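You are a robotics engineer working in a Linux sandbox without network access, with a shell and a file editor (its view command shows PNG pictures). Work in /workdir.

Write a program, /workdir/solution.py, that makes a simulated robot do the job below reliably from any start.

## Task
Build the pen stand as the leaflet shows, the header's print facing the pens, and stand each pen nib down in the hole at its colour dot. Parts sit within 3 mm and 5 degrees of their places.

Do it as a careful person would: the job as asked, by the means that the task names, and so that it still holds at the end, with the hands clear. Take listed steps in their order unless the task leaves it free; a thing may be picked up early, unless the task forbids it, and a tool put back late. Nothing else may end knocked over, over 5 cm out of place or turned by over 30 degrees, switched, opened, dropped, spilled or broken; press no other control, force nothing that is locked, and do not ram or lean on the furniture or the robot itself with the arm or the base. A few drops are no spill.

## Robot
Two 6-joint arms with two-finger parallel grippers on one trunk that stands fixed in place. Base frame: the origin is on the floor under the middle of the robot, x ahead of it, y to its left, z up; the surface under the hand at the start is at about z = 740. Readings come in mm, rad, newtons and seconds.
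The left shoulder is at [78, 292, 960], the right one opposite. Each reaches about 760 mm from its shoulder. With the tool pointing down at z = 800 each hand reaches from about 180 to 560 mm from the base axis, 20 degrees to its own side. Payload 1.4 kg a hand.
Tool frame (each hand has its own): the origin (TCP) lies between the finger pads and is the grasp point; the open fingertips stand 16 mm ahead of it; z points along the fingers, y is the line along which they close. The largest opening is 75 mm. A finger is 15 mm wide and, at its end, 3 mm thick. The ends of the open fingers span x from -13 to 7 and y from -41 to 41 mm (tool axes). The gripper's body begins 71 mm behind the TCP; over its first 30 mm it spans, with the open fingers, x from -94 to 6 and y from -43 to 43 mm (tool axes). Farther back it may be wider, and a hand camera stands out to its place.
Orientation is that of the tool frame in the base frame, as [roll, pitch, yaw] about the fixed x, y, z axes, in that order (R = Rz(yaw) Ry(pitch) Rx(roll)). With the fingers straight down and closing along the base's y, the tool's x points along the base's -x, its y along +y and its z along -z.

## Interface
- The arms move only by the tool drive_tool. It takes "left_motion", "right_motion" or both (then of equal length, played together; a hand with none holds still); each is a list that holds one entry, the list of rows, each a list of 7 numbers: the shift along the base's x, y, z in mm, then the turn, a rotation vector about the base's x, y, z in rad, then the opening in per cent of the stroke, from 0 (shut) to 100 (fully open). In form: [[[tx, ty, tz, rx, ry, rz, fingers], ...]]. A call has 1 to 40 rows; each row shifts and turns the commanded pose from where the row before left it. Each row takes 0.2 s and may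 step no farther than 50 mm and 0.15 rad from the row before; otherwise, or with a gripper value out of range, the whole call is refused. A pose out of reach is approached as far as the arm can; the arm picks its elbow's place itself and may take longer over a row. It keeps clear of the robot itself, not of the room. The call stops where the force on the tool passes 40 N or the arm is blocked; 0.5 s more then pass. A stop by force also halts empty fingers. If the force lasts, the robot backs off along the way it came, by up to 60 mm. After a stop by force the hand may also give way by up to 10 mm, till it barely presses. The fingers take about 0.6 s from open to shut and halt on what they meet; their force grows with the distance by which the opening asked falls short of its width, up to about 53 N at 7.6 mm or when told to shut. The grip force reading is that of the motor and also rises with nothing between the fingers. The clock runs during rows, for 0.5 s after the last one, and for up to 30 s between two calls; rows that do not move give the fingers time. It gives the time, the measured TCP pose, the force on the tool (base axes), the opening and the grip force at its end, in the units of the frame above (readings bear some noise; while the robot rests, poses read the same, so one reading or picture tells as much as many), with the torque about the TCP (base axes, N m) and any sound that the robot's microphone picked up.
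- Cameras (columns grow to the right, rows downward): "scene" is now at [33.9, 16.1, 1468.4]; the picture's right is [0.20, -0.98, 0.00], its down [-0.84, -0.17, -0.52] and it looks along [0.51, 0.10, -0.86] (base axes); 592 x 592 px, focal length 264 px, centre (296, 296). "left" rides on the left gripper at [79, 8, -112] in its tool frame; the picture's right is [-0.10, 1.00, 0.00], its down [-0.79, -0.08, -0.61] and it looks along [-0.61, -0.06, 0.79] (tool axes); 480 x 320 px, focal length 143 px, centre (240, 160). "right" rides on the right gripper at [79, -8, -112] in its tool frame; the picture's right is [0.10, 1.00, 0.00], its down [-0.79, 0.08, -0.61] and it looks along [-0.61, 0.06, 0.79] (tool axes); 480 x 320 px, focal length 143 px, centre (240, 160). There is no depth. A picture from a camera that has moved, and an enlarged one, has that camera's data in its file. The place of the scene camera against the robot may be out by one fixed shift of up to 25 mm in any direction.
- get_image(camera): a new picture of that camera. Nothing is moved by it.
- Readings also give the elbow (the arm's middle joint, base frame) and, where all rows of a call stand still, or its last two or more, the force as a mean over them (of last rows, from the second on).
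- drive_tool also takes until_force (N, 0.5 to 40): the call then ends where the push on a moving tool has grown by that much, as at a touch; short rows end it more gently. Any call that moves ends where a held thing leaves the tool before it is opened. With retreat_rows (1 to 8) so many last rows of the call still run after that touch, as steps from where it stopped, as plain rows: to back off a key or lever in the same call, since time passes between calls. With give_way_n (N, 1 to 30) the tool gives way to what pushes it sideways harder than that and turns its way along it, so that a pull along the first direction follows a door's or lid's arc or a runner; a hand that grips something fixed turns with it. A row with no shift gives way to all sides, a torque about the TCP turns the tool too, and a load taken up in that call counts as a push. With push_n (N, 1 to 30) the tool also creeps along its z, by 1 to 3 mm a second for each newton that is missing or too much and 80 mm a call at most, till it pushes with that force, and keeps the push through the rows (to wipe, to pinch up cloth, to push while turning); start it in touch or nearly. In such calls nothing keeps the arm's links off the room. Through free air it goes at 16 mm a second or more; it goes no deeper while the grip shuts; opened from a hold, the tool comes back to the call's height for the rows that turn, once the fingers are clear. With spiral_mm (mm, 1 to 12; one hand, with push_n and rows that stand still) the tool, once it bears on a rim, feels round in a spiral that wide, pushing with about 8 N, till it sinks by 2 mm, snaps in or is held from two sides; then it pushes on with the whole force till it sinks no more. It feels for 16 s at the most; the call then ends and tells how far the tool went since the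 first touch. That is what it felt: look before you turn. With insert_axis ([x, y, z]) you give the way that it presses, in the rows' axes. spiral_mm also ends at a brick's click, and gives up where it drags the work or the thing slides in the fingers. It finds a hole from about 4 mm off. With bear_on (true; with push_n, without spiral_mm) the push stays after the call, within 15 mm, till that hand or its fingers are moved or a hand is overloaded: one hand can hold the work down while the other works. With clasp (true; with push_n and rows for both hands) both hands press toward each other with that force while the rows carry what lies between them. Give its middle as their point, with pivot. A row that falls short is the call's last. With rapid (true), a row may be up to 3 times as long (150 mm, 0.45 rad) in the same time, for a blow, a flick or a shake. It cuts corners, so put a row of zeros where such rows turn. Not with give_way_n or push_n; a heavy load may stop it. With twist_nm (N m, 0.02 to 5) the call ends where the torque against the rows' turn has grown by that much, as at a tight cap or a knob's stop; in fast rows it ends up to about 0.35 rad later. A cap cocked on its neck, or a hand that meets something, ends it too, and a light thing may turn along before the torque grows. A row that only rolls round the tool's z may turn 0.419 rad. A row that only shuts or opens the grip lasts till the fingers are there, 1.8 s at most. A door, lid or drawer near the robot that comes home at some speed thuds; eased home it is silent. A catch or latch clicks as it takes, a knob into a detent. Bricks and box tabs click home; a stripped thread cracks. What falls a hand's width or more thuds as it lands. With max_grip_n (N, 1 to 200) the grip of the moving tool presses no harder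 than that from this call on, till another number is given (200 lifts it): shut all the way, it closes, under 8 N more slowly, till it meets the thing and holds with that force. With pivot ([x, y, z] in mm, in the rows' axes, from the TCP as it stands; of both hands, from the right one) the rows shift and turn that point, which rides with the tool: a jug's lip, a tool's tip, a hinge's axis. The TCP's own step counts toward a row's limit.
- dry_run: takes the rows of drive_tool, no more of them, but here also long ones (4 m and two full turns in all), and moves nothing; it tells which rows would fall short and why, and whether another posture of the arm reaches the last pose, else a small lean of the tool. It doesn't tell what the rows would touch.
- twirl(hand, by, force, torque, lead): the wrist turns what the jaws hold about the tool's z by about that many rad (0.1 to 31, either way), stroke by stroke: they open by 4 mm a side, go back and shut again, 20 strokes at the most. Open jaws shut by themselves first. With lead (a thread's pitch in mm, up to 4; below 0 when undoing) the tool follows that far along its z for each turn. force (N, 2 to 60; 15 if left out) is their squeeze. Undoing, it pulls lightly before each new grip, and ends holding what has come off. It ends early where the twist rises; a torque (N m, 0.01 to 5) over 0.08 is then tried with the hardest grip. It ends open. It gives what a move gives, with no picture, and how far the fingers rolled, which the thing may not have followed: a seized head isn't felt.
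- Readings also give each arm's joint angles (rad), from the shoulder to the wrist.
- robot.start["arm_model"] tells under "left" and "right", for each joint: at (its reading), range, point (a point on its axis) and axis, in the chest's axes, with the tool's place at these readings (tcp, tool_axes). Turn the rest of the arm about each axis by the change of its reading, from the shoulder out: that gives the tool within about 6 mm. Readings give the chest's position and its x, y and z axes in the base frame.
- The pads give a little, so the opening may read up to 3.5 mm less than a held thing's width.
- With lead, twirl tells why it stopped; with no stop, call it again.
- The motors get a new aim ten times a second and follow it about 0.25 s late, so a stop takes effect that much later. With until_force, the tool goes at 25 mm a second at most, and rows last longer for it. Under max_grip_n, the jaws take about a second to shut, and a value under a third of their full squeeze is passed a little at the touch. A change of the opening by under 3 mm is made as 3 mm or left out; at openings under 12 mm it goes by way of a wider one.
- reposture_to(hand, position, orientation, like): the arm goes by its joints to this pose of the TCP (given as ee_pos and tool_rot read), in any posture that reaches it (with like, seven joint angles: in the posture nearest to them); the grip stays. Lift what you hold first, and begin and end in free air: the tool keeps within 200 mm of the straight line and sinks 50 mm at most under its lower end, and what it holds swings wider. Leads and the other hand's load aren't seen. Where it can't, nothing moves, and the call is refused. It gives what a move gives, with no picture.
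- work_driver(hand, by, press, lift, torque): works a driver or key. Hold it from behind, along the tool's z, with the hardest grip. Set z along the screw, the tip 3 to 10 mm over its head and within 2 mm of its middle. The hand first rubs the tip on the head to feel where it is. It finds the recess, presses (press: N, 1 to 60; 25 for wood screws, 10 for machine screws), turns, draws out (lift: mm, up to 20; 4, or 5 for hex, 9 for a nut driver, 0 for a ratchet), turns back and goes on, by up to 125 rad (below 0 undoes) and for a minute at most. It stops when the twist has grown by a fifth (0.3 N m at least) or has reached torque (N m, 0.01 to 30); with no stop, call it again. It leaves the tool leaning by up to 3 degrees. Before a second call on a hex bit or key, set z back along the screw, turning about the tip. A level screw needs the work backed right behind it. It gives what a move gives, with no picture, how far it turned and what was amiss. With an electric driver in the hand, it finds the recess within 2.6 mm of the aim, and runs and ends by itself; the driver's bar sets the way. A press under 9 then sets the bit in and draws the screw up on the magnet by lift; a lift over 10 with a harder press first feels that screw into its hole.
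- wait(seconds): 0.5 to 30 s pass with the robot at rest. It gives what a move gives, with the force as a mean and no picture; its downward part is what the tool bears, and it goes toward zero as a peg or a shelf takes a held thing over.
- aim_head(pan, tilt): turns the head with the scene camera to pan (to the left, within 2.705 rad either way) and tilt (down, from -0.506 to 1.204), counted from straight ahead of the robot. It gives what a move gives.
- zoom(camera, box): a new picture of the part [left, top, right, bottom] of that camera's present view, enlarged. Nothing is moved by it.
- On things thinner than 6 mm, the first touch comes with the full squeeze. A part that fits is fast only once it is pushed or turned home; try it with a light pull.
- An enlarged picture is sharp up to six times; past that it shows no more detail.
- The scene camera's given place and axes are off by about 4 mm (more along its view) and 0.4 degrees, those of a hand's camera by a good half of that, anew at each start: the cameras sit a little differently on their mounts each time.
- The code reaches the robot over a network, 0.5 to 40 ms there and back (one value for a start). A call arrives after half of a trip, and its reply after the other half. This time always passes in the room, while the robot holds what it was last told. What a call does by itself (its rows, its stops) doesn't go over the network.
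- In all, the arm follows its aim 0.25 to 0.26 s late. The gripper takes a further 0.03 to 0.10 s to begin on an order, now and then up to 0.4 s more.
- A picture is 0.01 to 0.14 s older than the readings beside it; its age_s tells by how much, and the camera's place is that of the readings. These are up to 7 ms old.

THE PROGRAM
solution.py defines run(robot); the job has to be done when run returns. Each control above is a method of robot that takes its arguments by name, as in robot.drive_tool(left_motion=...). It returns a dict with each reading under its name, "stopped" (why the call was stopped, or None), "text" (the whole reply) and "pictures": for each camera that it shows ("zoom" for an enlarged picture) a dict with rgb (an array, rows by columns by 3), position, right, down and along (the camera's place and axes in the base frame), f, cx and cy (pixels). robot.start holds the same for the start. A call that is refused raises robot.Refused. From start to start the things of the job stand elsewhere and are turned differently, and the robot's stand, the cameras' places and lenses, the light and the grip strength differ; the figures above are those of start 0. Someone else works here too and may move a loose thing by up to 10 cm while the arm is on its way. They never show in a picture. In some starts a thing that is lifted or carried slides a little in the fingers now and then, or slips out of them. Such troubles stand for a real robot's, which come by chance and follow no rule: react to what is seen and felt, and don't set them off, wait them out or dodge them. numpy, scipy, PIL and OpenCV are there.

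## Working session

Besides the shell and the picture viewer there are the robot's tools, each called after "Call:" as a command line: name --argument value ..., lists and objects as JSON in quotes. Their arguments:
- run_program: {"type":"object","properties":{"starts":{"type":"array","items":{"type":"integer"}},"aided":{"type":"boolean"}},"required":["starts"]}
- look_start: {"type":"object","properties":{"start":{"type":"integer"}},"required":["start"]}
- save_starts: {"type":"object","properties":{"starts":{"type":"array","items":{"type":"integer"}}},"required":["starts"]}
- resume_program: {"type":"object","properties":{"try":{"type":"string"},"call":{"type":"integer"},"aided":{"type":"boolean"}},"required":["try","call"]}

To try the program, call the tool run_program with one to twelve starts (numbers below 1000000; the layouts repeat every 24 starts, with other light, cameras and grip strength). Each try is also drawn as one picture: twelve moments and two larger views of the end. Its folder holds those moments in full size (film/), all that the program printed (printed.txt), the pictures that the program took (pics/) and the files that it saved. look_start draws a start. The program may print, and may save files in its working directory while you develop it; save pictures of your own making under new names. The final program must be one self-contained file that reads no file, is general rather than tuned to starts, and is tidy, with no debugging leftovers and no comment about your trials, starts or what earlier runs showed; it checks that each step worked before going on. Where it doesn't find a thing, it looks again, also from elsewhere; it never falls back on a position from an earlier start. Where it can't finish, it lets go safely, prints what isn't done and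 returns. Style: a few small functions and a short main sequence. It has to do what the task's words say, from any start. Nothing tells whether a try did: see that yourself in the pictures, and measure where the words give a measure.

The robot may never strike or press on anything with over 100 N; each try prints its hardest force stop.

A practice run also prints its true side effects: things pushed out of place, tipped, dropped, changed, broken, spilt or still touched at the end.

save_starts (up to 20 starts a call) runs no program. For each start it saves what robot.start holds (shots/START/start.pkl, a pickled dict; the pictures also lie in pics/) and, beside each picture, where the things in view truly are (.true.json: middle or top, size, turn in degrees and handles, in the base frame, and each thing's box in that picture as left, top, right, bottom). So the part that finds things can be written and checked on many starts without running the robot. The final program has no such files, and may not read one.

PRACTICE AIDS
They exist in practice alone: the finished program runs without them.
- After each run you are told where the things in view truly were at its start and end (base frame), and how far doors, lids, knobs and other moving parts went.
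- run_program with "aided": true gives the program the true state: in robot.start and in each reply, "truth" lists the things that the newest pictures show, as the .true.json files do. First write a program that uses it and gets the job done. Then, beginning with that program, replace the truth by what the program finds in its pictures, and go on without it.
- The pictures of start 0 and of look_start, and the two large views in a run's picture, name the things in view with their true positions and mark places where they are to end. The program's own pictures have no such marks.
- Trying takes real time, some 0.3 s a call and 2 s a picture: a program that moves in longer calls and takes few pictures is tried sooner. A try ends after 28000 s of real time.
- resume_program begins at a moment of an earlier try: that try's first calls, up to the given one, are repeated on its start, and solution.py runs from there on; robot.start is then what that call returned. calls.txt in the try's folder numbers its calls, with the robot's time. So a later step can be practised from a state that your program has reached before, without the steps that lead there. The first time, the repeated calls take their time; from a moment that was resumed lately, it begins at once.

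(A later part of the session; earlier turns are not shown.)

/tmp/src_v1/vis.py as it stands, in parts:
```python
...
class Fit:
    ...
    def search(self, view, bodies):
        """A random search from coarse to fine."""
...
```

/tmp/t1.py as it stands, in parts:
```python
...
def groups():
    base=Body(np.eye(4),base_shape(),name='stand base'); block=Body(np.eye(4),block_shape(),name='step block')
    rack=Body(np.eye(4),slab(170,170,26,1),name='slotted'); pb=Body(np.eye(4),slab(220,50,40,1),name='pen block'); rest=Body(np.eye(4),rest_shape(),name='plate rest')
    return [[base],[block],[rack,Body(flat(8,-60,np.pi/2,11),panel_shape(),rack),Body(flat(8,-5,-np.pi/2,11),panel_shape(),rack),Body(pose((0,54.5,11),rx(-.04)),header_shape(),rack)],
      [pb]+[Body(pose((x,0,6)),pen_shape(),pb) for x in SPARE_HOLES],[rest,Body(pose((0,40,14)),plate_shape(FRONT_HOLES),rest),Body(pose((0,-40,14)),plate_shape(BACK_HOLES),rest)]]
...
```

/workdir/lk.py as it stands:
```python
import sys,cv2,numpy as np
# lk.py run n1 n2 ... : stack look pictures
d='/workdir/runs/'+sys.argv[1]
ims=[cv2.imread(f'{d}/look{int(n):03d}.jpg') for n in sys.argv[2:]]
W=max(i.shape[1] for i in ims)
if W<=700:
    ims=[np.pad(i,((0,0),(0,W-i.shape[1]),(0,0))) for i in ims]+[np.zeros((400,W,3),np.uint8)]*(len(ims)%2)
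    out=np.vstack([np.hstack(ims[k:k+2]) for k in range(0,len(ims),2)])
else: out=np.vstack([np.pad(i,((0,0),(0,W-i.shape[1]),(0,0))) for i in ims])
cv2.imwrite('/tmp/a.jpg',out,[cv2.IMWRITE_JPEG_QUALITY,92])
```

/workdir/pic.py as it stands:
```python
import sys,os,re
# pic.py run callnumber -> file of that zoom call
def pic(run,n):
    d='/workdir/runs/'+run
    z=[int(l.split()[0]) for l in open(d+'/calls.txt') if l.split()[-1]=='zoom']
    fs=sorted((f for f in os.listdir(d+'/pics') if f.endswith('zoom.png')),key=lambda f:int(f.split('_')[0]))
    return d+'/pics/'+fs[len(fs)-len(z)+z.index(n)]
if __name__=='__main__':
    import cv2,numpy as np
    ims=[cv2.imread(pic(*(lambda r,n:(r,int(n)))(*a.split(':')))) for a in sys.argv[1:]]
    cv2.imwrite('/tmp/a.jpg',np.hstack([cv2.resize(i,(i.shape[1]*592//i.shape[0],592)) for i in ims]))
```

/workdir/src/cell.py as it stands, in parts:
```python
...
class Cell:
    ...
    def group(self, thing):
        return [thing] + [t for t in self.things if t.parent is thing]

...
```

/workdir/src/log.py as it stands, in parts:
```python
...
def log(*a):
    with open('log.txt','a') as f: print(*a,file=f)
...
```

View /tmp/a.jpg

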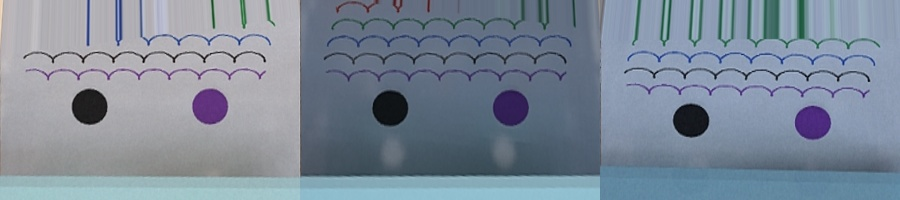

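```bash
cd /workdir; for s in 24 25 26 27 28 29 30 31 32 33 34; do echo -n "$s: "; awk '/^CHECKPOINT/{if(t)printf "%s %.0fs(L%d) | ",name,$4-t,low; else printf "prep %.0fs | ",$4; t=$4; low=0; name="-"} /^PICK/{name=substr($2,1,5)} /lower \(/&&!/\(0, 0, 0\)/{low++} END{print ""}' runs/017_start$s/log.txt; done; grep -H -B1 "NOT HOME" runs/017_*/log.txt | grep SEATED; echo; tail -22 runs/017_start31/log.txt | cut -c1-150; cat runs/017_start35/log.txt | head -12
```

```text
24: prep 76s | right 89s(L1) | left 86s(L0) | step 94s(L3) | heade 112s(L1) | front 77s(L0) | back 62s(L0) | - 16s(L0) | pen 80s(L0) | pen 77s(L0) | pen 81s(L0) | pen 78s(L0) | 
25: prep 68s | right 65s(L0) | left 140s(L0) | left 59s(L0) | step 111s(L0) | heade 88s(L1) | front 76s(L0) | back 72s(L0) | - 15s(L0) | pen 90s(L0) | pen 70s(L0) | pen 81s(L0) | pen 72s(L0) | 
26: prep 69s | right 77s(L0) | left 72s(L0) | step 83s(L0) | heade 124s(L0) | front 74s(L0) | - 16s(L0) | - 3s(L0) | - 3s(L0) | 
27: prep 70s | right 84s(L0) | left 63s(L0) | step 73s(L0) | heade 83s(L2) | front 82s(L0) | back 97s(L2) | - 16s(L0) | pen 91s(L1) | pen 73s(L0) | pen 83s(L0) | pen 78s(L0) | 
28: prep 114s | right 56s(L0) | left 61s(L0) | step 90s(L0) | heade 99s(L0) | front 75s(L0) | back 68s(L0) | - 14s(L0) | pen 88s(L0) | pen 67s(L0) | pen 86s(L0) | pen 83s(L0) | 
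29: prep 111s | step 84s(L0) | right 78s(L0) | left 87s(L0) | step 73s(L0) | heade 69s(L0) | front 71s(L0) | back 62s(L0) | - 13s(L0) | pen 67s(L0) | pen 70s(L0) | pen 75s(L0) | pen 171s(L8) | pen 190s(L12) | 
30: prep 158s | right 74s(L0) | left 64s(L0) | step 80s(L0) | heade 104s(L0) | front 82s(L0) | back 83s(L0) | - 13s(L0) | pen 90s(L0) | pen 77s(L0) | pen 85s(L0) | pen 75s(L0) | 
31: prep 108s | right 64s(L0) | left 61s(L0) | step 89s(L0) | heade 61s(L0) | heade 23s(L0) | heade 22s(L0) | 
32: prep 70s | right 76s(L0) | left 63s(L0) | step 85s(L0) | heade 79s(L0) | front 64s(L1) | back 68s(L0) | - 13s(L0) | pen 80s(L0) | pen 74s(L0) | pen 93s(L0) | pen 82s(L0) | 
33: prep 75s | right 64s(L0) | left 77s(L0) | step 90s(L0) | heade 119s(L0) | front 74s(L0) | back 87s(L0) | - 16s(L0) | pen 175s(L0) | pen 65s(L0) | pen 83s(L0) | pen 96s(L1) | pen 76s(L0) | 
34: prep 73s | right 68s(L0) | left 78s(L0) | step 80s(L1) | heade 92s(L0) | front 58s(L0) | - 16s(L0) | - 3s(L0) | - 3s(L0) | 
runs/017_start24/log.txt-SEATED pen [ 0.55  0.04  2.83 -0.65 -0.14 -0.  ]
runs/017_start25/log.txt-SEATED left side panel [ 0.1   0.79 -3.92 -0.89  0.03 -0.18]
runs/017_start25/log.txt-SEATED pen [-0.26 -0.21  3.14 -0.02  0.67 -0.  ]
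runs/017_start25/log.txt-SEATED pen [0.15 0.14 2.73 0.43 0.17 0.  ]
runs/017_start27/log.txt-SEATED header [0.51 0.74 2.97 0.25 0.29 0.32]
runs/017_start32/log.txt-SEATED header [-0.36  0.54 -7.11 -2.43  0.05  0.01]

CHECKPOINT 252 t 404.8
PICK header left 0.25 [ 30.   0. 222.   0. 120.   0.] (53, 53)
   route left 2 22 60 25
  look 52 rack:94/0 header:75/74 z 0.5
    settle left [ 0.06  1.08  0.13  0.01 -0.06 -0.1 ] 1.1 [0. 0. 0. 0. 0. 0.]
  look 53 rack:18/0 header:84/73 z 1.4
TROUBLE the rack is not where it was call 259
   route left 2 30 16 60
   review base 647 0.95
   review plate rest 455 0.86
   review pen block 711 0.92
   review leaflet 120 0.47
find rack [0.96 0.71 0.6  0.57] [513.78 276.29 740.     0.     0.   -63.16]
find rack [0.88 0.31] [513.83 276.16 740.     0.     0.   -63.16]
CHECKPOINT 264 t 427.2
PICK header left 0.25 [ 30.   0. 222.   0. 120.   0.] (53, 53)
   route left 2 22 60 25
  look 54 rack:94/0 header:77/76 z 0.5
    settle left [ 1.84  2.48  1.36  0.06  0.1  -0.19] 3.4 [0. 0. 0. 0. 0. 0.]
    settle left [-1.02  1.58  0.71  0.03  0.11 -0.08] 2.0 [ 0.02 -0.58  0.77 -0.32 -0.02  0.01]
  look 55 rack:18/0 header:83/69 z 1.3
TROUBLE the rack is not where it was call 272
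   route left 1 30 60 59
   route right 1 30 60 59
find base [0.88 0.87 0.65 0.42] [371.92  74.38 740.     0.     0.   -21.12]
find base [0.96 0.71] [370.88  74.08 740.     0.    -0.   -21.21]
find rack [0.94 0.52 0.52 0.5 ] [344.04 362.9  740.     0.     0.   -89.02]
find rack [0.85 0.29] [347.85 365.29 740.    -0.     0.   -89.  ]
find plate rest [0.81 0.78 0.42 0.41] [ 307.1  -180.82  740.      0.     -0.    -94.84]
find plate rest [0.78 0.74] [ 307.49 -180.37  740.      0.     -0.    -94.85]
find pen block [0.78 0.78 0.78 0.77] [ 495.37 -200.88  740.      0.      0.    -78.28]
find pen block [0.83 0.83] [ 488.42 -214.26  740.      0.     -0.    102.2 ]
find leaflet [0.7  0.62 0.62 0.55] [ 408.7  -419.23  740.     -0.      0.   -179.95]
find leaflet [0.38 0.04] [ 408.29 -420.44  740.      0.     -0.    179.98]
```

```bash
cd /workdir; awk '/STROKE rack/{f=1} f' runs/017_start31/log.txt | head -40 | cut -c1-150; grep -h "find leaflet" runs/017_*/log.txt
```

```text
STROKE rack left [  8. -74.  34.   0. 180.   0.] 8 8 [512.52 277.23 740.     0.     0.   -63.36]
   route left 1 22 60 31
  look 42 rack:93/89 header:82/84 z 0.8
    settle left [ 0.17  0.89  0.06  0.03 -0.15 -0.11] 0.9 [0. 0. 0. 0. 0. 0.]
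  look 43 rack:88/83 header:72/57 z 1.1
    settle left [ 0.08 -0.31  0.54  0.28 -0.15 -0.17] 0.7 [0. 0. 0. 0. 0. 0.]
    lower (0, 0, 0) [ 0.04 -0.13 -0.57  0.28 -0.04 -0.12] 0.6
   at grasp [ 0.04 -0.13  0.93  0.28 -0.04 -0.12]
   width rack 21.8
  look 44 rack:85/73 header:87/74 z 0.7
   slid [ 2.25  1.74 -0.03  0.14  0.1  -0.66]
  look 45 rack:85/69 header:85/74 z 1.4
   slid [ 2.2   1.37 -0.09  0.12 -0.15 -0.38]
  look 46 rack:89/69 header:87/75 z 2.3
   slid [1.52 0.04 0.05 0.18 0.06 0.05]
  look 47 rack:92/90 header:63/82 z 1.1
PICK header left 0.24 [ 30.   0. 222.   0. 120.   0.] (53, 53)
   route left 3 22 22 25
  look 48 rack:94/0 header:76/71 z 1.2
    settle left [ 0.18  0.59 -0.41 -0.04 -0.06 -0.  ] 0.7 [0. 0. 0. 0. 0. 0.]
  look 49 rack:18/0 header:83/65 z 1.7
TROUBLE the rack is not where it was call 234
   route left 2 30 17 60
   route right 2 30 23 60
   review base 647 0.95
   review plate rest 455 0.86
   review pen block 711 0.92
   review leaflet 120 0.45
find rack [0.97 0.63 0.62 0.49] [513.79 276.26 740.     0.     0.   -63.16]
find rack [0.88 0.33] [513.83 276.14 740.     0.     0.   -63.17]
CHECKPOINT 240 t 382.2
PICK header left 0.25 [ 30.   0. 222.   0. 120.   0.] (53, 53)
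   route left 3 22 60 25
  look 50 rack:94/0 header:76/77 z 0.8
    settle left [-0.15  0.39  0.67  0.04 -0.19  0.  ] 0.8 [0. 0. 0. 0. 0. 0.]
  look 51 rack:18/0 header:83/69 z 1.4
TROUBLE the rack is not where it was call 247
   route left 3 30 16 60
   review base 647 0.95
   review plate rest 455 0.86
find leaflet [0.83 0.71 0.39 0.39] [598.25 177.08 740.    -0.    -0.   -95.38]
find leaflet [0.8  0.52] [600.76 166.38 740.    -0.     0.   -95.36]
find leaflet [0.88 0.76 0.75 0.55] [605.26  -8.93 740.    -0.     0.   -82.51]
find leaflet [0.8  0.36] [606.68   5.97 740.    -0.     0.   -82.98]
find leaflet [0.74 0.68 0.66 0.66] [582.28  40.3  740.    -0.    -0.   -71.88]
find leaflet [0.73 0.1 ] [589.44  36.88 740.     0.     0.   -71.47]
find leaflet [0.72 0.64 0.64 0.53] [637.98  94.37 740.    -0.     0.   -99.95]
find leaflet [0.83 0.57] [ 645.65   97.92  740.     -0.     -0.   -100.28]
find leaflet [0.9  0.89 0.54 0.51] [601.85 -46.11 740.     0.     0.   -85.88]
find leaflet [0.7 0.4] [602.6  -49.19 740.     0.     0.   -86.73]
find leaflet [0.73 0.68 0.38 0.38] [ 588.87 -180.26  740.     -0.     -0.    -89.05]
find leaflet [0.85 0.3 ] [ 592.04 -194.38  740.      0.      0.    -88.56]
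find leaflet [0.91 0.75 0.69 0.64] [532.32  39.97 740.    -0.     0.   -98.06]
find leaflet [0.91 0.1 ] [531.39  38.05 740.    -0.     0.   -97.93]
find leaflet [0.73 0.72 0.43 0.4 ] [588.64 -47.48 740.    -0.    -0.   -91.98]
find leaflet [0.72 0.22] [593.66 -50.43 740.    -0.    -0.   -92.33]
find leaflet [0.75 0.72 0.61 0.6 ] [ 624.25   44.1   740.      0.     -0.   -101.69]
find leaflet [0.86 0.47] [ 633.71   59.73  740.     -0.     -0.   -103.13]
find leaflet [0.83 0.74 0.73 0.7 ] [632.2   32.01 740.     0.     0.   -78.09]
find leaflet [0.81 0.37] [632.38  38.91 740.     0.     0.   -78.9 ]
find leaflet [0.87 0.74 0.74 0.55] [537.52 -84.75 740.     0.     0.   -81.29]
find leaflet [0.83 0.04] [539.12 -78.92 740.     0.     0.   -81.89]
find leaflet [0.7  0.62 0.62 0.55] [ 408.7  -419.23  740.     -0.      0.   -179.95]
find leaflet [0.38 0.04] [ 408.29 -420.44  740.      0.     -0.    179.98]
find leaflet [0.69 0.64 0.62 0.61] [ 406.5  -418.05  740.      0.     -0.   -179.97]
find leaflet [0.39 0.04] [ 406.2  -417.2   740.      0.     -0.   -179.97]
find leaflet [0.67 0.62 0.62 0.55] [ 406.44 -417.9   740.      0.     -0.   -179.97]
find leaflet [0.38 0.02] [ 408.32 -417.85  740.      0.     -0.   -179.94]
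find leaflet [0.67 0.59 0.57 0.56] [ 406.88 -418.73  740.      0.      0.   -179.97]
find leaflet [0.38 0.04] [ 408.24 -417.95  740.      0.     -0.   -179.94]
```

```bash
cd /workdir; head -12 runs/017_start35/calls.txt; python3 pic.py 017_start35:$(grep zoom runs/017_start35/calls.txt | head -1 | cut -d' ' -f1) 017_start27:$(grep zoom runs/017_start27/calls.txt | head -1 | cut -d' ' -f1); awk '/^PICK pen/{n++} n>=4' runs/017_start29/log.txt | grep -v "^    settle" | head -60 | cut -c1-220
```

```text
1 4.1 s drive_tool
2 7.0 s drive_tool
3 7.1 s zoom
4 9.4 s zoom
5 12.7 s zoom
6 15.4 s zoom
7 19.0 s zoom
8 21.0 s zoom
9 21.2 s zoom
10 23.1 s zoom
11 26.2 s zoom
12 28.4 s zoom
PICK pen right 0.51 [  0.     0.   132.    99.37 129.5  -17.52] (61, 61)
   route right 2 22 23 25
  look 105 penblock:92/92 pen:81/80 pen:66/76 z 3.5
  look 106 penblock:90/91 pen:70/82 pen:46/84 z 1.5
   at grasp [-0.7   0.59 -1.14  0.18 -0.23  0.  ]
   width pen 9.5
  look 107 pen:72/74 z 0.9
   in hand [ 0.81 -0.64  0.26 -0.24  0.32  0.09] 9.5
   route right 3 22 15 25
   watch 10 [np.float64(0.312), np.float64(0.344), np.float64(0.363)] True
  look 108 base:94/56/80 rightside:85/54/67 leftsidep:85/50/67 stepblock:84/45/77 header:51/67/91 frontplat:93/50/84 backplate:89/46/81 pen:20/60/71 pen:83/9/83 pen:20/34/71 pen:75/45/59 z 5.9
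   part off 98.0 [-1.42 -2.2  -0.14  2.01 -1.33  0.25] in hand [-1.21  7.48  0.48  0.75  0.76 -0.28]
  look 109 base:94/56/81 rightside:88/54/76 leftsidep:80/48/67 stepblock:85/44/81 header:68/71/94 frontplat:92/51/86 backplate:90/40/86 pen:35/53/61 pen:79/7/79 pen:20/28/77 pen:79/27/53 z 2.1
   part off 76 [-0.41 -0.04  3.67 -0.08  0.13 -0.16] in hand [-1.14  7.71  0.41  0.69  0.65 -0.26]
  look 110 base:94/54/81 rightside:88/52/85 leftsidep:79/48/62 stepblock:85/44/81 header:74/68/94 frontplat:93/51/85 backplate:90/38/82 pen:33/54/63 pen:77/8/76 pen:11/33/75 pen:70/29/54 z 1.8
   part off 76 [ 0.11  0.21 -0.22 -0.1   0.19 -0.11] in hand [-0.56  7.42  0.13  0.54  0.32 -0.21]
    lower (0, 0, 0) [ 0.74  1.42  0.53 -0.41 -0.02  0.04] -0.7
    lower (0, 0, 0) [ 0.18  3.14  0.24 -0.64  0.    0.14] -0.3
    lower (0, 0, 0) [ 0.54  3.46  0.02 -0.75  0.01  0.3 ] -0.2
  look 111 base:43/53/87 rightside:77/41/79 leftsidep:76/67/38 stepblock:42/34/75 header:58/81/75 frontplat:77/51/76 backplate:67/79/90 pen:0/56/66 pen:20/16/0 pen:0/18/50 pen:62/42/61 z 2.9
   part off 0 [-1.49 -6.06  0.58 -0.58  0.35  0.09] in hand [-0.42  7.51  0.07  0.47  0.29 -0.19]
  look 112 base:94/52/79 rightside:91/45/74 leftsidep:78/50/59 stepblock:85/36/83 header:65/76/48 frontplat:81/55/83 backplate:90/34/82 pen:23/58/79 pen:21/19/18 pen:20/29/71 pen:54/53/40 z 5.5
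   part off 76 [-0.58 -4.98  1.76 -0.41  0.08  0.1 ] in hand [ 0.3  10.55  1.06 -0.17  0.37  0.04]
  look 113 base:94/54/81 rightside:91/45/76 leftsidep:75/45/76 stepblock:85/33/73 header:65/73/48 frontplat:85/51/78 backplate:90/27/80 pen:27/55/79 pen:27/19/8 pen:20/26/77 pen:65/40/48 z 3.4
   part off 76 [-0.21 -0.75  2.32 -0.14  0.17  0.08] in hand [ 0.22 10.29  1.13 -0.35  0.43  0.11]
  look 114 base:94/56/81 rightside:90/45/78 leftsidep:78/48/76 stepblock:83/28/81 header:63/72/68 frontplat:87/51/80 backplate:91/29/79 pen:37/59/78 pen:18/22/15 pen:20/30/77 pen:59/36/51 z 3.2
   part off 76 [ 0.98  0.74  1.16  0.08 -0.06 -0.33] in hand [ 0.22 10.12  1.21 -0.46  0.39  0.16]
  look 115 base:94/56/79 rightside:89/47/79 leftsidep:78/46/75 stepblock:83/28/83 header:62/73/68 frontplat:86/53/82 backplate:92/30/82 pen:31/64/78 pen:33/21/5 pen:20/34/77 pen:60/38/49 z 1.7
   part off 76 [-0.45  0.38  0.03 -0.08 -0.04  0.08] in hand [ 0.23 10.09  1.34 -0.5   0.38  0.17]
    lower (0, 0, 0) [-1.84  0.48 -5.91  0.33 -0.52  0.09] 6.2
    lower (0, 1.5, 0) [-2.25  1.19 -6.03  0.48 -0.53 -0.13] 6.4
    lower (0, -1.5, 0) [-2.91 -1.73 -5.66  0.33 -0.42  0.08] 6.3
    lower (1.5, 0, 0) [-1.78 -0.91 -5.96  0.35 -0.37 -0.13] 6.2
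    lower (-1.5, 0, 0) [-4.41 -1.35 -5.09  0.48 -0.35  0.12] 6.3
  look 116 base:94/61/79 rightside:82/43/79 leftsidep:83/50/71 stepblock:83/14/83 header:64/69/65 frontplat:87/53/84 backplate:91/28/80 pen:35/37/50 pen:21/21/13 pen:20/20/74 pen:64/39/52 z 1.8
   part off 76 [-1.96  0.12  2.62 -0.04  0.23  0.24] in hand [ 0.43  9.97  2.1  -0.61  0.15  0.21]
  look 117 base:94/62/79 rightside:82/49/80 leftsidep:84/46/63 stepblock:83/11/79 header:63/69/66 frontplat:89/54/87 backplate:91/29/82 pen:33/39/62 pen:22/21/13 pen:20/21/77 pen:56/39/59 z 1.6
   part off 76 [-0.46  0.01  2.67 -0.07  0.11  0.  ] in hand [ 0.66 10.07  1.99 -0.58  0.03  0.19]
  look 118 base:94/60/79 rightside:86/50/86 leftsidep:84/46/75 stepblock:83/11/83 header:64/70/67 frontplat:88/55/85 backplate:91/28/82 pen:28/43/57 pen:27/23/7 pen:20/21/80 pen:59/35/56 z 1.6
   part off 76 [ 0.07  0.62 -0.12  0.04 -0.06 -0.21] in hand [ 0.84 10.    2.12 -0.6   0.06  0.19]
    lower (0, 0, 0) [-1.97 -0.28 -5.53  0.36 -0.5  -0.1 ] 5.9
    lower (0, 1.5, 0) [-1.78  1.95 -5.39  0.38 -0.48 -0.1 ] 5.7
    lower (0, -1.5, 0) [-2.61 -1.44 -5.14  0.26 -0.47  0.22] 5.7
    lower (1.5, 0, 0) [-0.79 -0.14 -5.81  0.41 -0.62 -0.09] 5.7
    lower (-1.5, 0, 0) [-4.2  -0.06 -4.85  0.15 -0.24 -0.01] 6.0
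  look 119 base:94/58/79 rightside:78/41/76 leftsidep:79/49/71 stepblock:85/14/81 header:64/69/68 frontplat:93/62/88 backplate:91/31/81 pen:44/65/52 pen:43/14/13 pen:20/15/72 pen:60/37/52 z 2.0
   part off 76 [-1.09  0.67  2.1   0.14  0.02  0.25] in hand [ 1.15  9.98  3.33 -0.59  0.05  0.17]
TROUBLE the pen does not go in call 630
   route left 1 30 60 60
   route right 3 30 25 2
   review base 985 0.86
   review rack 180 0.96
   review plate rest 207 0.9
   review pen block 295 0.93
   review leaflet 124 0.58
CHECKPOINT 636 t 1032.0
PICK pen right 0.56 [   2.64    9.58  135.63 -172.69   22.63   30.4 ] (35, 35)
  look 120 pen:28/40 z 3.5
   in hand [ 2.02  9.94  3.06 -0.63 -0.3   0.17] 9.5
   route right 3 22 6 25
```

View /tmp/a.jpg

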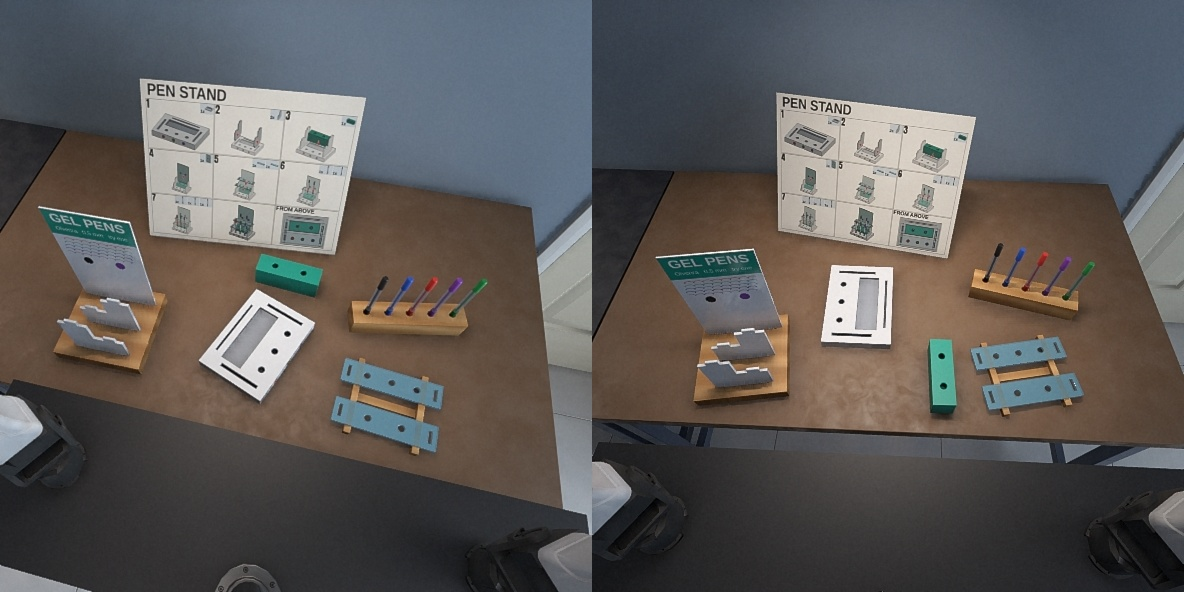

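```bash
cd /workdir; python3 lk.py 017_start29 107 108 110
```

```text
(no output)
```

View /tmp/a.jpg

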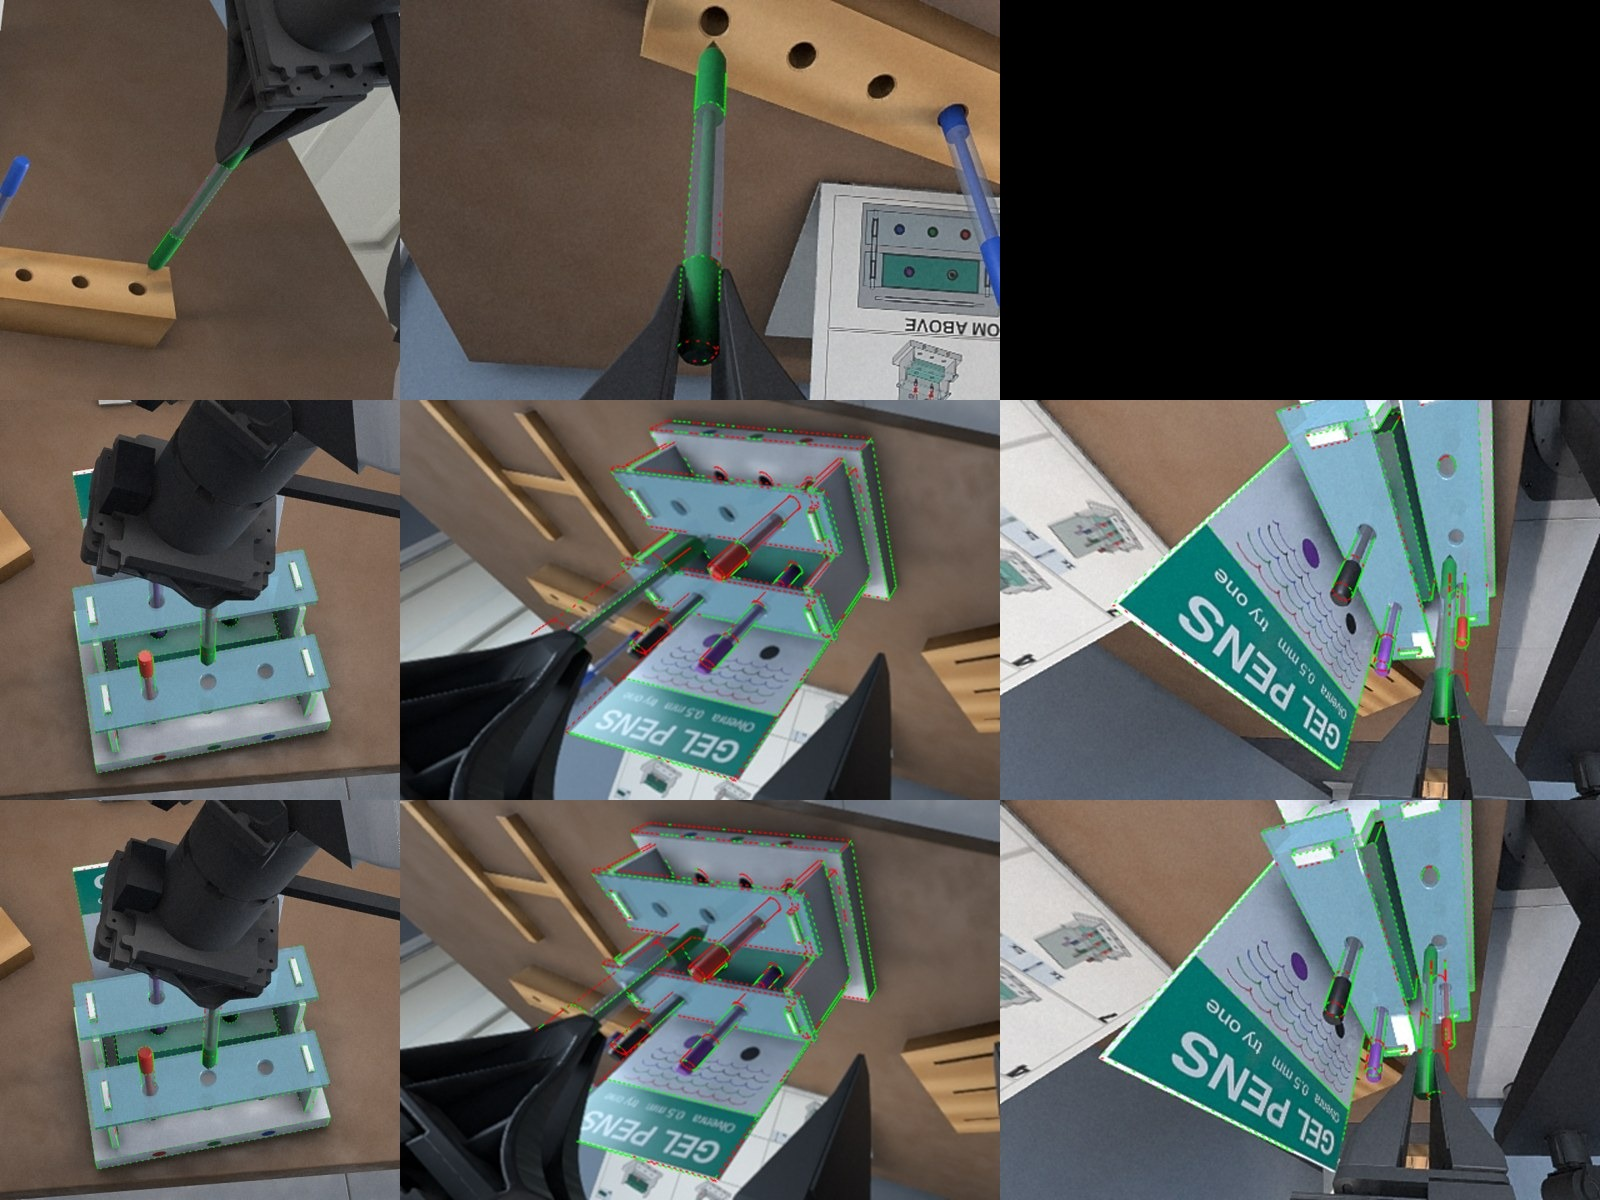

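```bash
cd /workdir; awk '/^PICK pen/{n++} n>=1&&n<4' runs/017_start29/log.txt | grep -v "^    settle" | cut -c1-200 | sed 's/rightside/R/; s/leftsidep/L/; s/stepblock/B/; s/frontplat/F/; s/backplate/K/' | tail -48; python3 - <<'E'
import re,glob,numpy as np
v=[]
for f in glob.glob('/workdir/runs/017_*/log.txt'):
    for l in open(f):
        m=re.search(r'look (\d+) base:(\d+)/(\d+)/(\d+) .*z ([\d.]+)',l)
        if m: v.append([f[-10:-8]]+list(m.groups()))
v=np.array(v,float)
for k in (2,3,4): print(np.histogram(v[:,k],[0,1,20,40,50,60,70,80,90,101])[0])
print(np.histogram(v[:,5],[0,1,2,3,4,5,6,8,10,100])[0])
print([(int(a[0]),int(a[1])) for a in v if a[5]>6])
E
```

```text
  look 89 penblock:83/72 pen:62/0 pen:71/83 pen:46/80 pen:78/82 z 1.2
   at grasp [-0.81  0.3   0.36  0.18  0.23 -0.01]
   width pen 9.5
  look 90 pen:84/80 z 0.8
   in hand [ 1.79 -0.69 -1.81 -0.4  -0.78  0.33] 9.5
   route right 2 22 16 17
   watch 10 [np.float64(0.219), np.float64(0.282), np.float64(0.289)] True
  look 91 base:94/57/0 R:79/48/52 L:85/44/82 B:87/9/76 header:92/52/90 F:93/26/82 K:92/60/92 pen:71/53/56 pen:71/73/50 z 4.1
   part off 98.0 [-0.93  1.83 -1.73 -0.52 -1.01 -0.14] in hand [ 0.86 -0.35  2.53  0.24  0.02 -0.2 ]
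  look 92 base:94/58/0 R:81/44/45 L:85/47/83 B:87/9/80 header:91/53/87 F:94/27/84 K:92/66/93 pen:73/49/64 pen:71/77/51 z 2.7
   part off 84 [-0.82 -0.74  2.49 -0.34 -0.31  0.22] in hand [ 0.83 -0.31  2.81  0.28  0.06 -0.24]
  look 93 base:94/55/0 R:79/35/50 L:85/47/82 B:86/11/79 header:91/47/89 F:94/28/83 K:93/64/93 pen:76/45/55 pen:73/77/60 z 2.2
   part off 84 [ 1.85  0.73 -0.37  0.01 -0.35 -0.46] in hand [ 0.66 -0.31  2.84  0.39  0.06 -0.34]
  look 94 base:94/56/0 R:82/34/34 L:85/44/83 B:86/11/78 header:91/47/86 F:93/30/81 K:93/66/93 pen:74/44/59 pen:70/72/68 z 1.5
   part off 84 [ 0.16 -0.08 -0.33  0.18 -0.1  -0.06] in hand [ 0.71 -0.24  2.98  0.48  0.01 -0.42]
    lower (0, 0, 0) [ 0.55  0.68 -0.35 -0.28  0.02 -0.1 ] -0.1
    lower (0, 0, 0) [-0.17  0.24  0.39  0.09 -0.1  -0.02] -0.2
    lower (0, 0, 0) [-0.88 -0.45 -0.25 -0.01 -0.22 -0.21] 0.8
  look 95 base:94/56/80 R:80/33/81 L:85/43/78 B:86/13/88 header:89/38/81 F:93/28/90 K:91/66/94 pen:46/65/70 pen:0/62/48 z 3.1
   part off 0 [0.33 1.85 2.9  0.39 0.04 0.22] in hand [ 0.78 -0.28  2.76  0.46 -0.06 -0.4 ]
  look 96 base:94/55/85 R:82/35/81 L:86/45/84 B:86/13/87 header:91/35/90 F:93/30/93 K:90/66/89 pen:38/61/78 pen:62/31/75 z 2.3
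SEATED pen [-0.16 -0.37 -0.05  0.45  0.78 -0.  ]
CHECKPOINT 496 t 785.6
PICK pen right 0.57 [  0.     0.   132.   116.4  116.4  -20.53] (35, 35)
   route right 3 22 21 18
  look 97 penblock:89/93 pen:57/70 pen:72/75 pen:67/84 z 3.3
  look 98 penblock:93/94 pen:67/77 pen:71/84 pen:67/85 z 2.5
   at grasp [-0.81  0.6  -0.38 -0.08 -0.05 -0.03]
   width pen 9.5
  look 99 pen:71/69 z 0.9
   in hand [ 1.97  0.54 -1.76  0.32 -0.58 -0.12] 9.5
   route right 4 22 17 25
   watch 8 [np.float64(0.31), np.float64(0.328), np.float64(0.352)] False
   route left 1 22 53 56
  look 100 base:94/95/87 R:85/85/72 L:85/74/78 B:85/56/87 header:52/77/90 F:93/88/91 K:89/92/92 pen:20/45/74 pen:21/0/66 pen:85/83/78 z 4.1
   part off 98.0 [-2.57 -1.95 -3.49 -1.31 -0.49  0.32] in hand [-0.04 -1.14  0.83 -0.79  0.38  0.29]
  look 101 base:94/95/85 R:83/85/78 L:81/69/79 B:82/63/86 header:0/72/91 F:92/87/87 K:87/92/93 pen:0/47/78 pen:65/0/69 pen:82/80/76 z 2.7
   part off 76 [ 0.81  0.28  2.73  0.11 -0.15  0.11] in hand [ 0.56 -1.    0.52 -0.7   0.06  0.26]
  look 102 base:94/94/87 R:85/84/80 L:79/70/76 B:81/67/85 header:0/72/81 F:92/87/89 K:87/91/93 pen:0/49/77 pen:66/0/72 pen:83/84/75 z 2.9
   part off 76 [ 0.28  0.33  0.11  0.03 -0.15  0.16] in hand [ 0.6  -1.05  0.49 -0.71  0.02  0.26]
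    lower (0, 0, 0) [ 0.3   0.33  0.39 -0.09  0.09 -0.04] -0.5
    lower (0, 0, 0) [-0.19  0.34 -0.81 -0.03 -0.03 -0.14] 0.8
    lower (0, 0, 0) [ 0.55  0.61 -1.13 -0.05 -0.14 -0.19] 0.9
  look 103 base:28/94/89 R:66/80/81 L:70/77/74 B:14/61/86 header:0/71/88 F:62/88/87 K:0/89/92 pen:0/55/74 pen:0/0/73 pen:11/50/58 z 3.1
   part off 0 [ 0.91 -0.53  1.99 -0.24 -0.07 -0.04] in hand [ 0.24 -1.39  0.54 -0.84  0.13  0.31]
  look 104 base:32/95/90 R:39/82/77 L:75/77/73 B:11/71/87 header:0/74/89 F:22/88/86 K:38/92/93 pen:0/51/74 pen:0/70/87 pen:0/46/75 z 2.2
SEATED pen [-0.21  0.01 -0.54  0.66 -0.3  -0.  ]
CHECKPOINT 539 t 861.0
[  0   0   2   2   2   0   2  37 660]
[  7   3  20  27  46  30  46 197 329]
[110  28  30  16  25  30  80 193 193]
[ 12 288 280  85  33   5   2   0   0]
[(24, 47), (31, 35)]
```

```bash
cd /workdir; cat > inhand.py <<'E'
import re,glob,sys,numpy as np
np.set_printoptions(suppress=True,precision=1,linewidth=200)
for f in sorted(glob.glob(f'/workdir/runs/{sys.argv[1]}_*/log.txt')):
    cur=None; out=[]
    for l in open(f):
        if l.startswith('PICK'): cur=[l.split()[1][:5],[]]; out.append(cur)
        m=re.search(r'in hand \[([^\]]*)\]',l)
        if m and cur: cur[1].append(np.array(m.group(1).split(),float))
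    for n,v in out:
        v=np.array(v)
        if len(v) and (np.abs(v[:,:3]).max()>2.6 or np.abs(v[:,3:]).max()>2): print(f.split('/')[-2],n,len(v),v[0],v[min(1,len(v)-1)],v[-1])
E
python3 inhand.py 017; awk '/^PICK left side/{n++} n==1' runs/017_start25/log.txt | grep -v "^    settle" | cut -c1-150 | head -40
```

```text
017_start24 left 7 [-1.2 -0.1  1.2 -0.1 -0.1  0.1] [-0.8 -0.2  1.2 -0.3 -3.   0. ] [-1.1 -0.1  1.6 -0.4 -3.2  0.2]
017_start24 heade 5 [-0.9  0.4  1.6 -0.5  0.2  0. ] [-10.9   0.1  -1.5  -0.1  -0.9   0.5] [-11.1   0.1  -2.2  -0.1  -0.9   0.4]
017_start24 back 5 [ 4.5  0.7  3.   0.1 -1.6  0.7] [ 0.4  0.5 -1.1 -0.8 -0.  -0.2] [ 0.7  0.2 -1.4 -1.1  0.3 -0.3]
017_start25 left 17 [-1.  -0.1  0.7  0.1  0.2  0.2] [-1.9 -0.   1.3  0.1 -0.   0.3] [-3.7 -0.4  4.4 -0.2  0.3  0.6]
017_start25 left 7 [-3.3 -0.4  4.2  0.   0.1  0.6] [-1.6 -0.1  1.7 -0.3 -0.3  0.3] [-3.3 -0.4  4.  -0.3  0.2  0.7]
017_start25 heade 7 [-0.2  0.   1.6 -0.1  0.  -0. ] [-2.9  0.1  1.6  0.2 -0.3  0.1] [-3.1  0.   1.2  0.1 -0.2 -0. ]
017_start25 back 5 [-0.5  0.1 -1.2 -0.4 -0.3  0.7] [ 0.8 -0.3 -2.7 -0.8 -0.9  0.5] [ 0.7 -0.1 -2.4 -0.7 -1.1  0.5]
017_start26 right 7 [-0.2  0.1  0.8  0.3 -0.  -0.1] [ 2.6 -0.2  1.8 -0.2 -2.2 -0. ] [ 2.6 -0.3  2.1 -0.2 -2.2  0. ]
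017_start26 step 6 [-0.3 -0.1 -1.6  0.1 -0.1 -0. ] [ 3.   0.1  3.5 -0.2 -1.8 -0.2] [ 3.4 -0.2  2.8 -0.1 -1.9 -0.1]
017_start26 heade 12 [ 2.4  0.   1.5 -0.1 -0.1 -0.1] [ 2.   1.2 -0.  -2.   1.2 -1.9] [ 2.8  0.3  4.3 -0.5  3.6 -0.2]
017_start27 right 6 [ 1.3  0.2  0.7  0.2 -0.3  0.3] [ 2.3 -0.   1.2  0.4 -3.6  0.3] [ 1.6  0.1  1.6  0.4 -3.5  0.3]
017_start27 left 5 [-0.  -0.2  1.8 -0.2 -1.9 -0.2] [ 0.4 -0.3  1.4  0.1 -2.5  0.1] [ 0.9 -0.   2.3  0.2 -3.1 -0.1]
017_start27 heade 6 [ 1.7  0.7  0.  -0.3 -0.2 -0.3] [ 4.2  0.2 -1.3  0.4 -0.8 -0.4] [ 3.2 -0.7 -1.2  0.6 -0.6  0.1]
017_start28 left 5 [ 0.1  0.3  6.6 -0.5 -0.3 -0.1] [ 0.8  0.3 10.1 -0.3 -0.7  0.1] [ 0.6  0.3 10.9 -0.3 -0.6  0.2]
017_start28 step 7 [-0.1  0.1 -0.1  0.1 -0.3 -0.1] [ 0.5  0.3  1.3 -0.3 -4.3  0. ] [ 0.3  0.3  1.   0.  -4.7 -0.1]
017_start28 pen 7 [ 0.1 -0.  -0.2 -0.2 -0.1  0.2] [-0.4  0.8  3.7  0.1  0.7 -0.1] [ 0.2  0.5  1.5 -0.  -0.3  0. ]
017_start29 left 11 [-0.2 -0.1  0.3 -0.1 -0.1 -0.1] [-0.9 -0.5  0.6 -0.2 -0.2  0. ] [-0.7 -0.1  0.6  0.  -0.3 -0.2]
017_start29 pen 6 [ 1.8 -0.7 -1.8 -0.4 -0.8  0.3] [ 0.9 -0.3  2.5  0.2  0.  -0.2] [ 0.8 -0.3  2.8  0.5 -0.1 -0.4]
017_start29 pen 13 [ 0.8 -0.6  0.3 -0.2  0.3  0.1] [-1.2  7.5  0.5  0.8  0.8 -0.3] [ 1.1 10.   3.3 -0.6  0.1  0.2]
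017_start29 pen 13 [ 2.   9.9  3.1 -0.6 -0.3  0.2] [ 0.9 10.2  4.  -0.3  0.2  0.1] [ 2.7 10.8  7.9 -0.2  1.6  0. ]
017_start29 pen 15 [ 3.4 10.3  7.7 -0.5  1.4  0.1] [ 3.9 10.9  9.6 -0.2  1.4  0. ] [ 4.7 10.1 11.8 -0.8  3.1 -0.1]
017_start30 heade 6 [ 1.8  0.6  1.2 -0.4 -0.2  0.1] [-4.1  0.5  0.1 -0.4 -0.8  0.3] [-6.5  0.5 -1.  -0.3 -0.9  0.3]
017_start30 pen 7 [-0.2  0.8 -3.1  0.1  0.  -0.1] [-0.1  0.2 -0.1 -0.3 -0.4  0.3] [-0.4 -0.4  0.3 -0.6 -0.5  0.4]
017_start31 step 7 [-1.4  1.3 -0.4 -0.6 -0.3 -0.4] [-2.3  0.3  6.8 -1.9 -0.1  0.2] [-1.9 -0.   6.8 -1.6 -0.5  0.2]
017_start32 front 7 [ 0.3 -0.   0.4 -0.  -0.2 -0.1] [ 0.2  0.4 -0.   2.3  0.  -0.3] [ 0.1  0.6 -0.4  3.5  0.1 -0.4]
017_start32 pen 7 [ 1.6 -0.5 -2.9 -0.1 -1.1  0. ] [-1.2  0.8  1.6  0.6  0.6 -0.3] [-0.8  0.6  1.4  0.6  0.1 -0.3]
017_start33 pen 16 [-0.6  0.3  1.   0.1  0.2 -0.1] [ 1.8  3.9  3.   0.5  0.2 -0.6] [10.3  4.3  7.2  0.6 -0.7 -0.8]
017_start33 pen 6 [10.3  3.1  7.2  0.3 -0.6 -0.5] [10.7  1.8 10.3 -0.1 -0.1  0.1] [10.8 -0.3 10.7 -0.3 -0.2  0.3]
017_start33 pen 7 [ 0.1 -0.7 -0.6 -0.  -0.   0. ] [-0.6 -0.6  2.  -0.2  0.2  0.2] [-1.4 -1.3  3.2 -0.6  0.5  0.5]
017_start33 pen 7 [ 0.  -0.2 -2.9  0.3 -0.2 -0.2] [-1.1 -0.3  0.6  0.1 -0.6 -0.1] [-0.9 -0.4  0.7 -0.  -0.5  0. ]
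017_start33 pen 6 [ 7.6 -0.2 -3.  -0.  -2.6  0. ] [ 0.9  0.1 -1.   0.1 -1.  -0.1] [ 0.7  0.1 -0.9  0.1 -1.  -0.1]
PICK left side panel left 0.24 [   0.     28.    116.    127.28 -127.28   -0.  ] (55, 55)
   route left 4 22 22 15
  look 19 rack:89/86 leftsidep:87/91 header:87/92 z 1.9
  look 20 rack:92/83 leftsidep:72/90 header:86/75 z 1.3
   at grasp [ 0.58  0.62  0.15 -0.26  0.16 -0.28]
   width left side panel 4.5
  look 21 leftsidep:89/85 z 1.0
   in hand [-1.04 -0.08  0.69  0.07  0.19  0.18] 4.5
   route left 3 22 15 19
   watch 9 [np.float64(0.349), np.float64(0.368), np.float64(0.374)] False
   route right 1 22 60 60
  look 22 base:97/96/88 rightside:80/89/83 leftsidep:92/82/83 z 3.7
   part off 34.0 [-3.18  2.12 -0.9   0.42  0.46 -0.36] in hand [-1.88 -0.01  1.3   0.08 -0.02  0.35]
  look 23 base:96/96/88 rightside:82/88/87 leftsidep:88/78/85 z 2.0
   part off 19 [ 0.82  0.05  1.75 -0.02  0.01 -0.12] in hand [-2.12  0.01  1.72  0.04  0.05  0.39]
  look 24 base:96/96/88 rightside:82/89/85 leftsidep:88/83/86 z 1.7
   part off 19 [-0.04  0.62 -0.91  0.03  0.15 -0.13] in hand [-2.22 -0.04  1.88 -0.02  0.03  0.49]
    lower (0, 0, 0) [ 2.18  0.74 -2.28  0.56  0.16  0.13] 2.3
  look 25 base:96/96/84 rightside:78/89/85 leftsidep:91/81/83 z 3.0
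   part off 0 [ 0.44 -3.01 12.64 -0.21 -0.78  0.02] in hand [-2.4   0.02  2.11 -0.19  0.08  0.45]
  look 26 base:96/96/85 rightside:82/88/87 leftsidep:91/81/87 z 2.3
   part off 19 [ 1.01 -0.62  1.83 -0.11  0.   -0.05] in hand [-2.59 -0.17  2.8  -0.16  0.03  0.55]
  look 27 base:96/96/85 rightside:83/89/81 leftsidep:87/82/85 z 1.3
   part off 19 [ 0.14 -1.07  2.92 -0.2   0.05  0.06] in hand [-2.56 -0.14  2.77 -0.18  0.    0.46]
  look 28 base:97/96/83 rightside:80/88/71 leftsidep:93/83/85 z 1.3
   part off 19 [-0.7   0.38 -0.25  0.23 -0.02 -0.01] in hand [-2.54 -0.09  2.99 -0.22 -0.01  0.37]
  look 29 base:95/96/82 rightside:83/89/64 leftsidep:91/80/87 z 1.6
   part off 19 [-0.05  0.45 -0.22 -0.04  0.15 -0.03] in hand [-2.68 -0.13  3.23 -0.27  0.02  0.37]
    lower (0, 0, 0) [-0.6  -0.17  0.12 -0.27 -0.07  0.03] -0.1
  look 30 base:96/96/72 rightside:81/90/51 leftsidep:85/83/85 z 1.3
   part off 0 [ 0.13  1.33 -3.19  0.14  0.15 -0.28] in hand [-2.93 -0.28  3.52 -0.27  0.11  0.58]
  look 31 base:96/96/75 rightside:81/87/51 leftsidep:87/76/84 z 1.2
   part off 19 [ 1.25 -0.95  3.37 -0.19 -0.11  0.  ] in hand [-3.05 -0.23  3.74 -0.19  0.22  0.53]
  look 32 base:96/96/73 rightside:81/90/50 leftsidep:87/78/85 z 3.5
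   part off 19 [ 0.94 -1.52  2.46 -0.23  0.07 -0.04] in hand [-3.32 -0.34  3.75 -0.22  0.31  0.54]
  look 33 base:96/96/70 rightside:81/88/49 leftsidep:91/83/82 z 1.3
   part off 19 [-0.14  1.1  -0.19  0.2  -0.06  0.19] in hand [-3.17 -0.21  3.94 -0.2   0.22  0.49]
  look 34 base:96/96/65 rightside:83/88/40 leftsidep:88/76/87 z 1.1
   part off 19 [ 0.65 -0.34  0.93 -0.11 -0.    0.05] in hand [-3.32 -0.25  4.17 -0.24  0.27  0.43]
  look 35 base:96/96/63 rightside:79/89/39 leftsidep:85/80/84 z 1.3
```

```bash
cd /workdir; python3 lk.py 017_start25 22 30 35; awk '/^PICK left side/{n++} n>=1' runs/017_start25/log.txt | grep -v "^    settle" | cut -c1-150 | sed -n '41,80p'
```

```text
   part off 19 [ 1.09  0.71  0.79  0.2  -0.2  -0.08] in hand [-3.61 -0.3   4.32 -0.2   0.34  0.54]
    lower (0, 0, 0) [-0.63  0.2  -0.15  0.03  0.04  0.14] 0.2
  look 36 base:96/96/58 rightside:79/90/38 leftsidep:74/82/83 z 1.0
   part off 0 [-0.04  1.48 -3.64  0.28 -0.11 -0.57] in hand [-3.21 -0.35  4.33 -0.15  0.18  0.69]
  look 37 base:95/96/61 rightside:80/87/35 leftsidep:86/82/83 z 0.7
   part off 19 [ 0.2   1.02  2.7  -0.13 -0.03 -0.01] in hand [-3.71 -0.36  4.39 -0.19  0.33  0.64]
TROUBLE the left side panel does not go in call 181
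   route left 4 30 31 -1
   route right 1 30 59 59
   review base 459 0.97
   review rack 417 0.97
   review plate rest 444 0.83
   review pen block 672 0.86
   review leaflet 122 0.61
   review step block 131 0.94
   layout [400.77  21.45 740.64  -0.15  -0.07 -84.26] 0.2
CHECKPOINT 187 t 273.9
PICK left side panel left 0.23 [  -0.34   24.26  120.37 -127.72  126.31    0.15] (55, 55)
  look 38 leftsidep:82/80 z 2.0
   in hand [-3.3  -0.42  4.23  0.    0.15  0.56] 4.5
   route left 4 22 1 19
   watch 8 [np.float64(0.36), np.float64(0.37), np.float64(0.371)] False
   route right 1 22 60 60
  look 39 base:96/96/86 rightside:82/86/84 leftsidep:89/86/87 z 2.3
   part off 34.0 [ 0.15 -8.48 -0.78  0.05  0.88  0.03] in hand [-1.61 -0.11  1.72 -0.29 -0.3   0.27]
  look 40 base:96/96/78 rightside:77/89/64 leftsidep:91/82/85 z 4.0
   part off 19 [-0.35  1.18  0.88 -0.09  0.06 -0.1 ] in hand [-2.45 -0.08  2.7  -0.24 -0.07  0.31]
  look 41 base:96/96/73 rightside:80/91/51 leftsidep:92/83/86 z 2.1
   part off 19 [-0.69  0.24  0.06 -0.02  0.1  -0.1 ] in hand [-2.68 -0.11  3.11 -0.26  0.03  0.33]
  look 42 base:95/96/66 rightside:80/89/48 leftsidep:90/72/86 z 2.0
   part off 19 [ 0.62  0.87  0.41 -0.08  0.03  0.1 ] in hand [-3.02 -0.19  3.62 -0.3   0.14  0.37]
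  look 43 base:96/96/60 rightside:82/88/38 leftsidep:91/81/84 z 1.5
   part off 19 [-0.25  0.05 -0.13 -0.03  0.    0.09] in hand [-3.1  -0.13  3.87 -0.26  0.15  0.33]
    lower (0, 0, 0) [ 0.35  0.15 -0.46  0.11  0.02  0.08] 0.5
  look 44 base:96/96/56 rightside:81/90/34 leftsidep:88/80/81 z 1.5
   part off 0 [ 0.1   1.74 -1.44  0.25  0.04 -0.36] in hand [-3.26 -0.37  4.05 -0.26  0.2   0.66]
  look 45 base:95/96/56 rightside:77/86/28 leftsidep:87/81/83 z 2.5
SEATED left side panel [ 0.1   0.79 -3.92 -0.89  0.03 -0.18]
NOT HOME
CHECKPOINT 230 t 333.2
```

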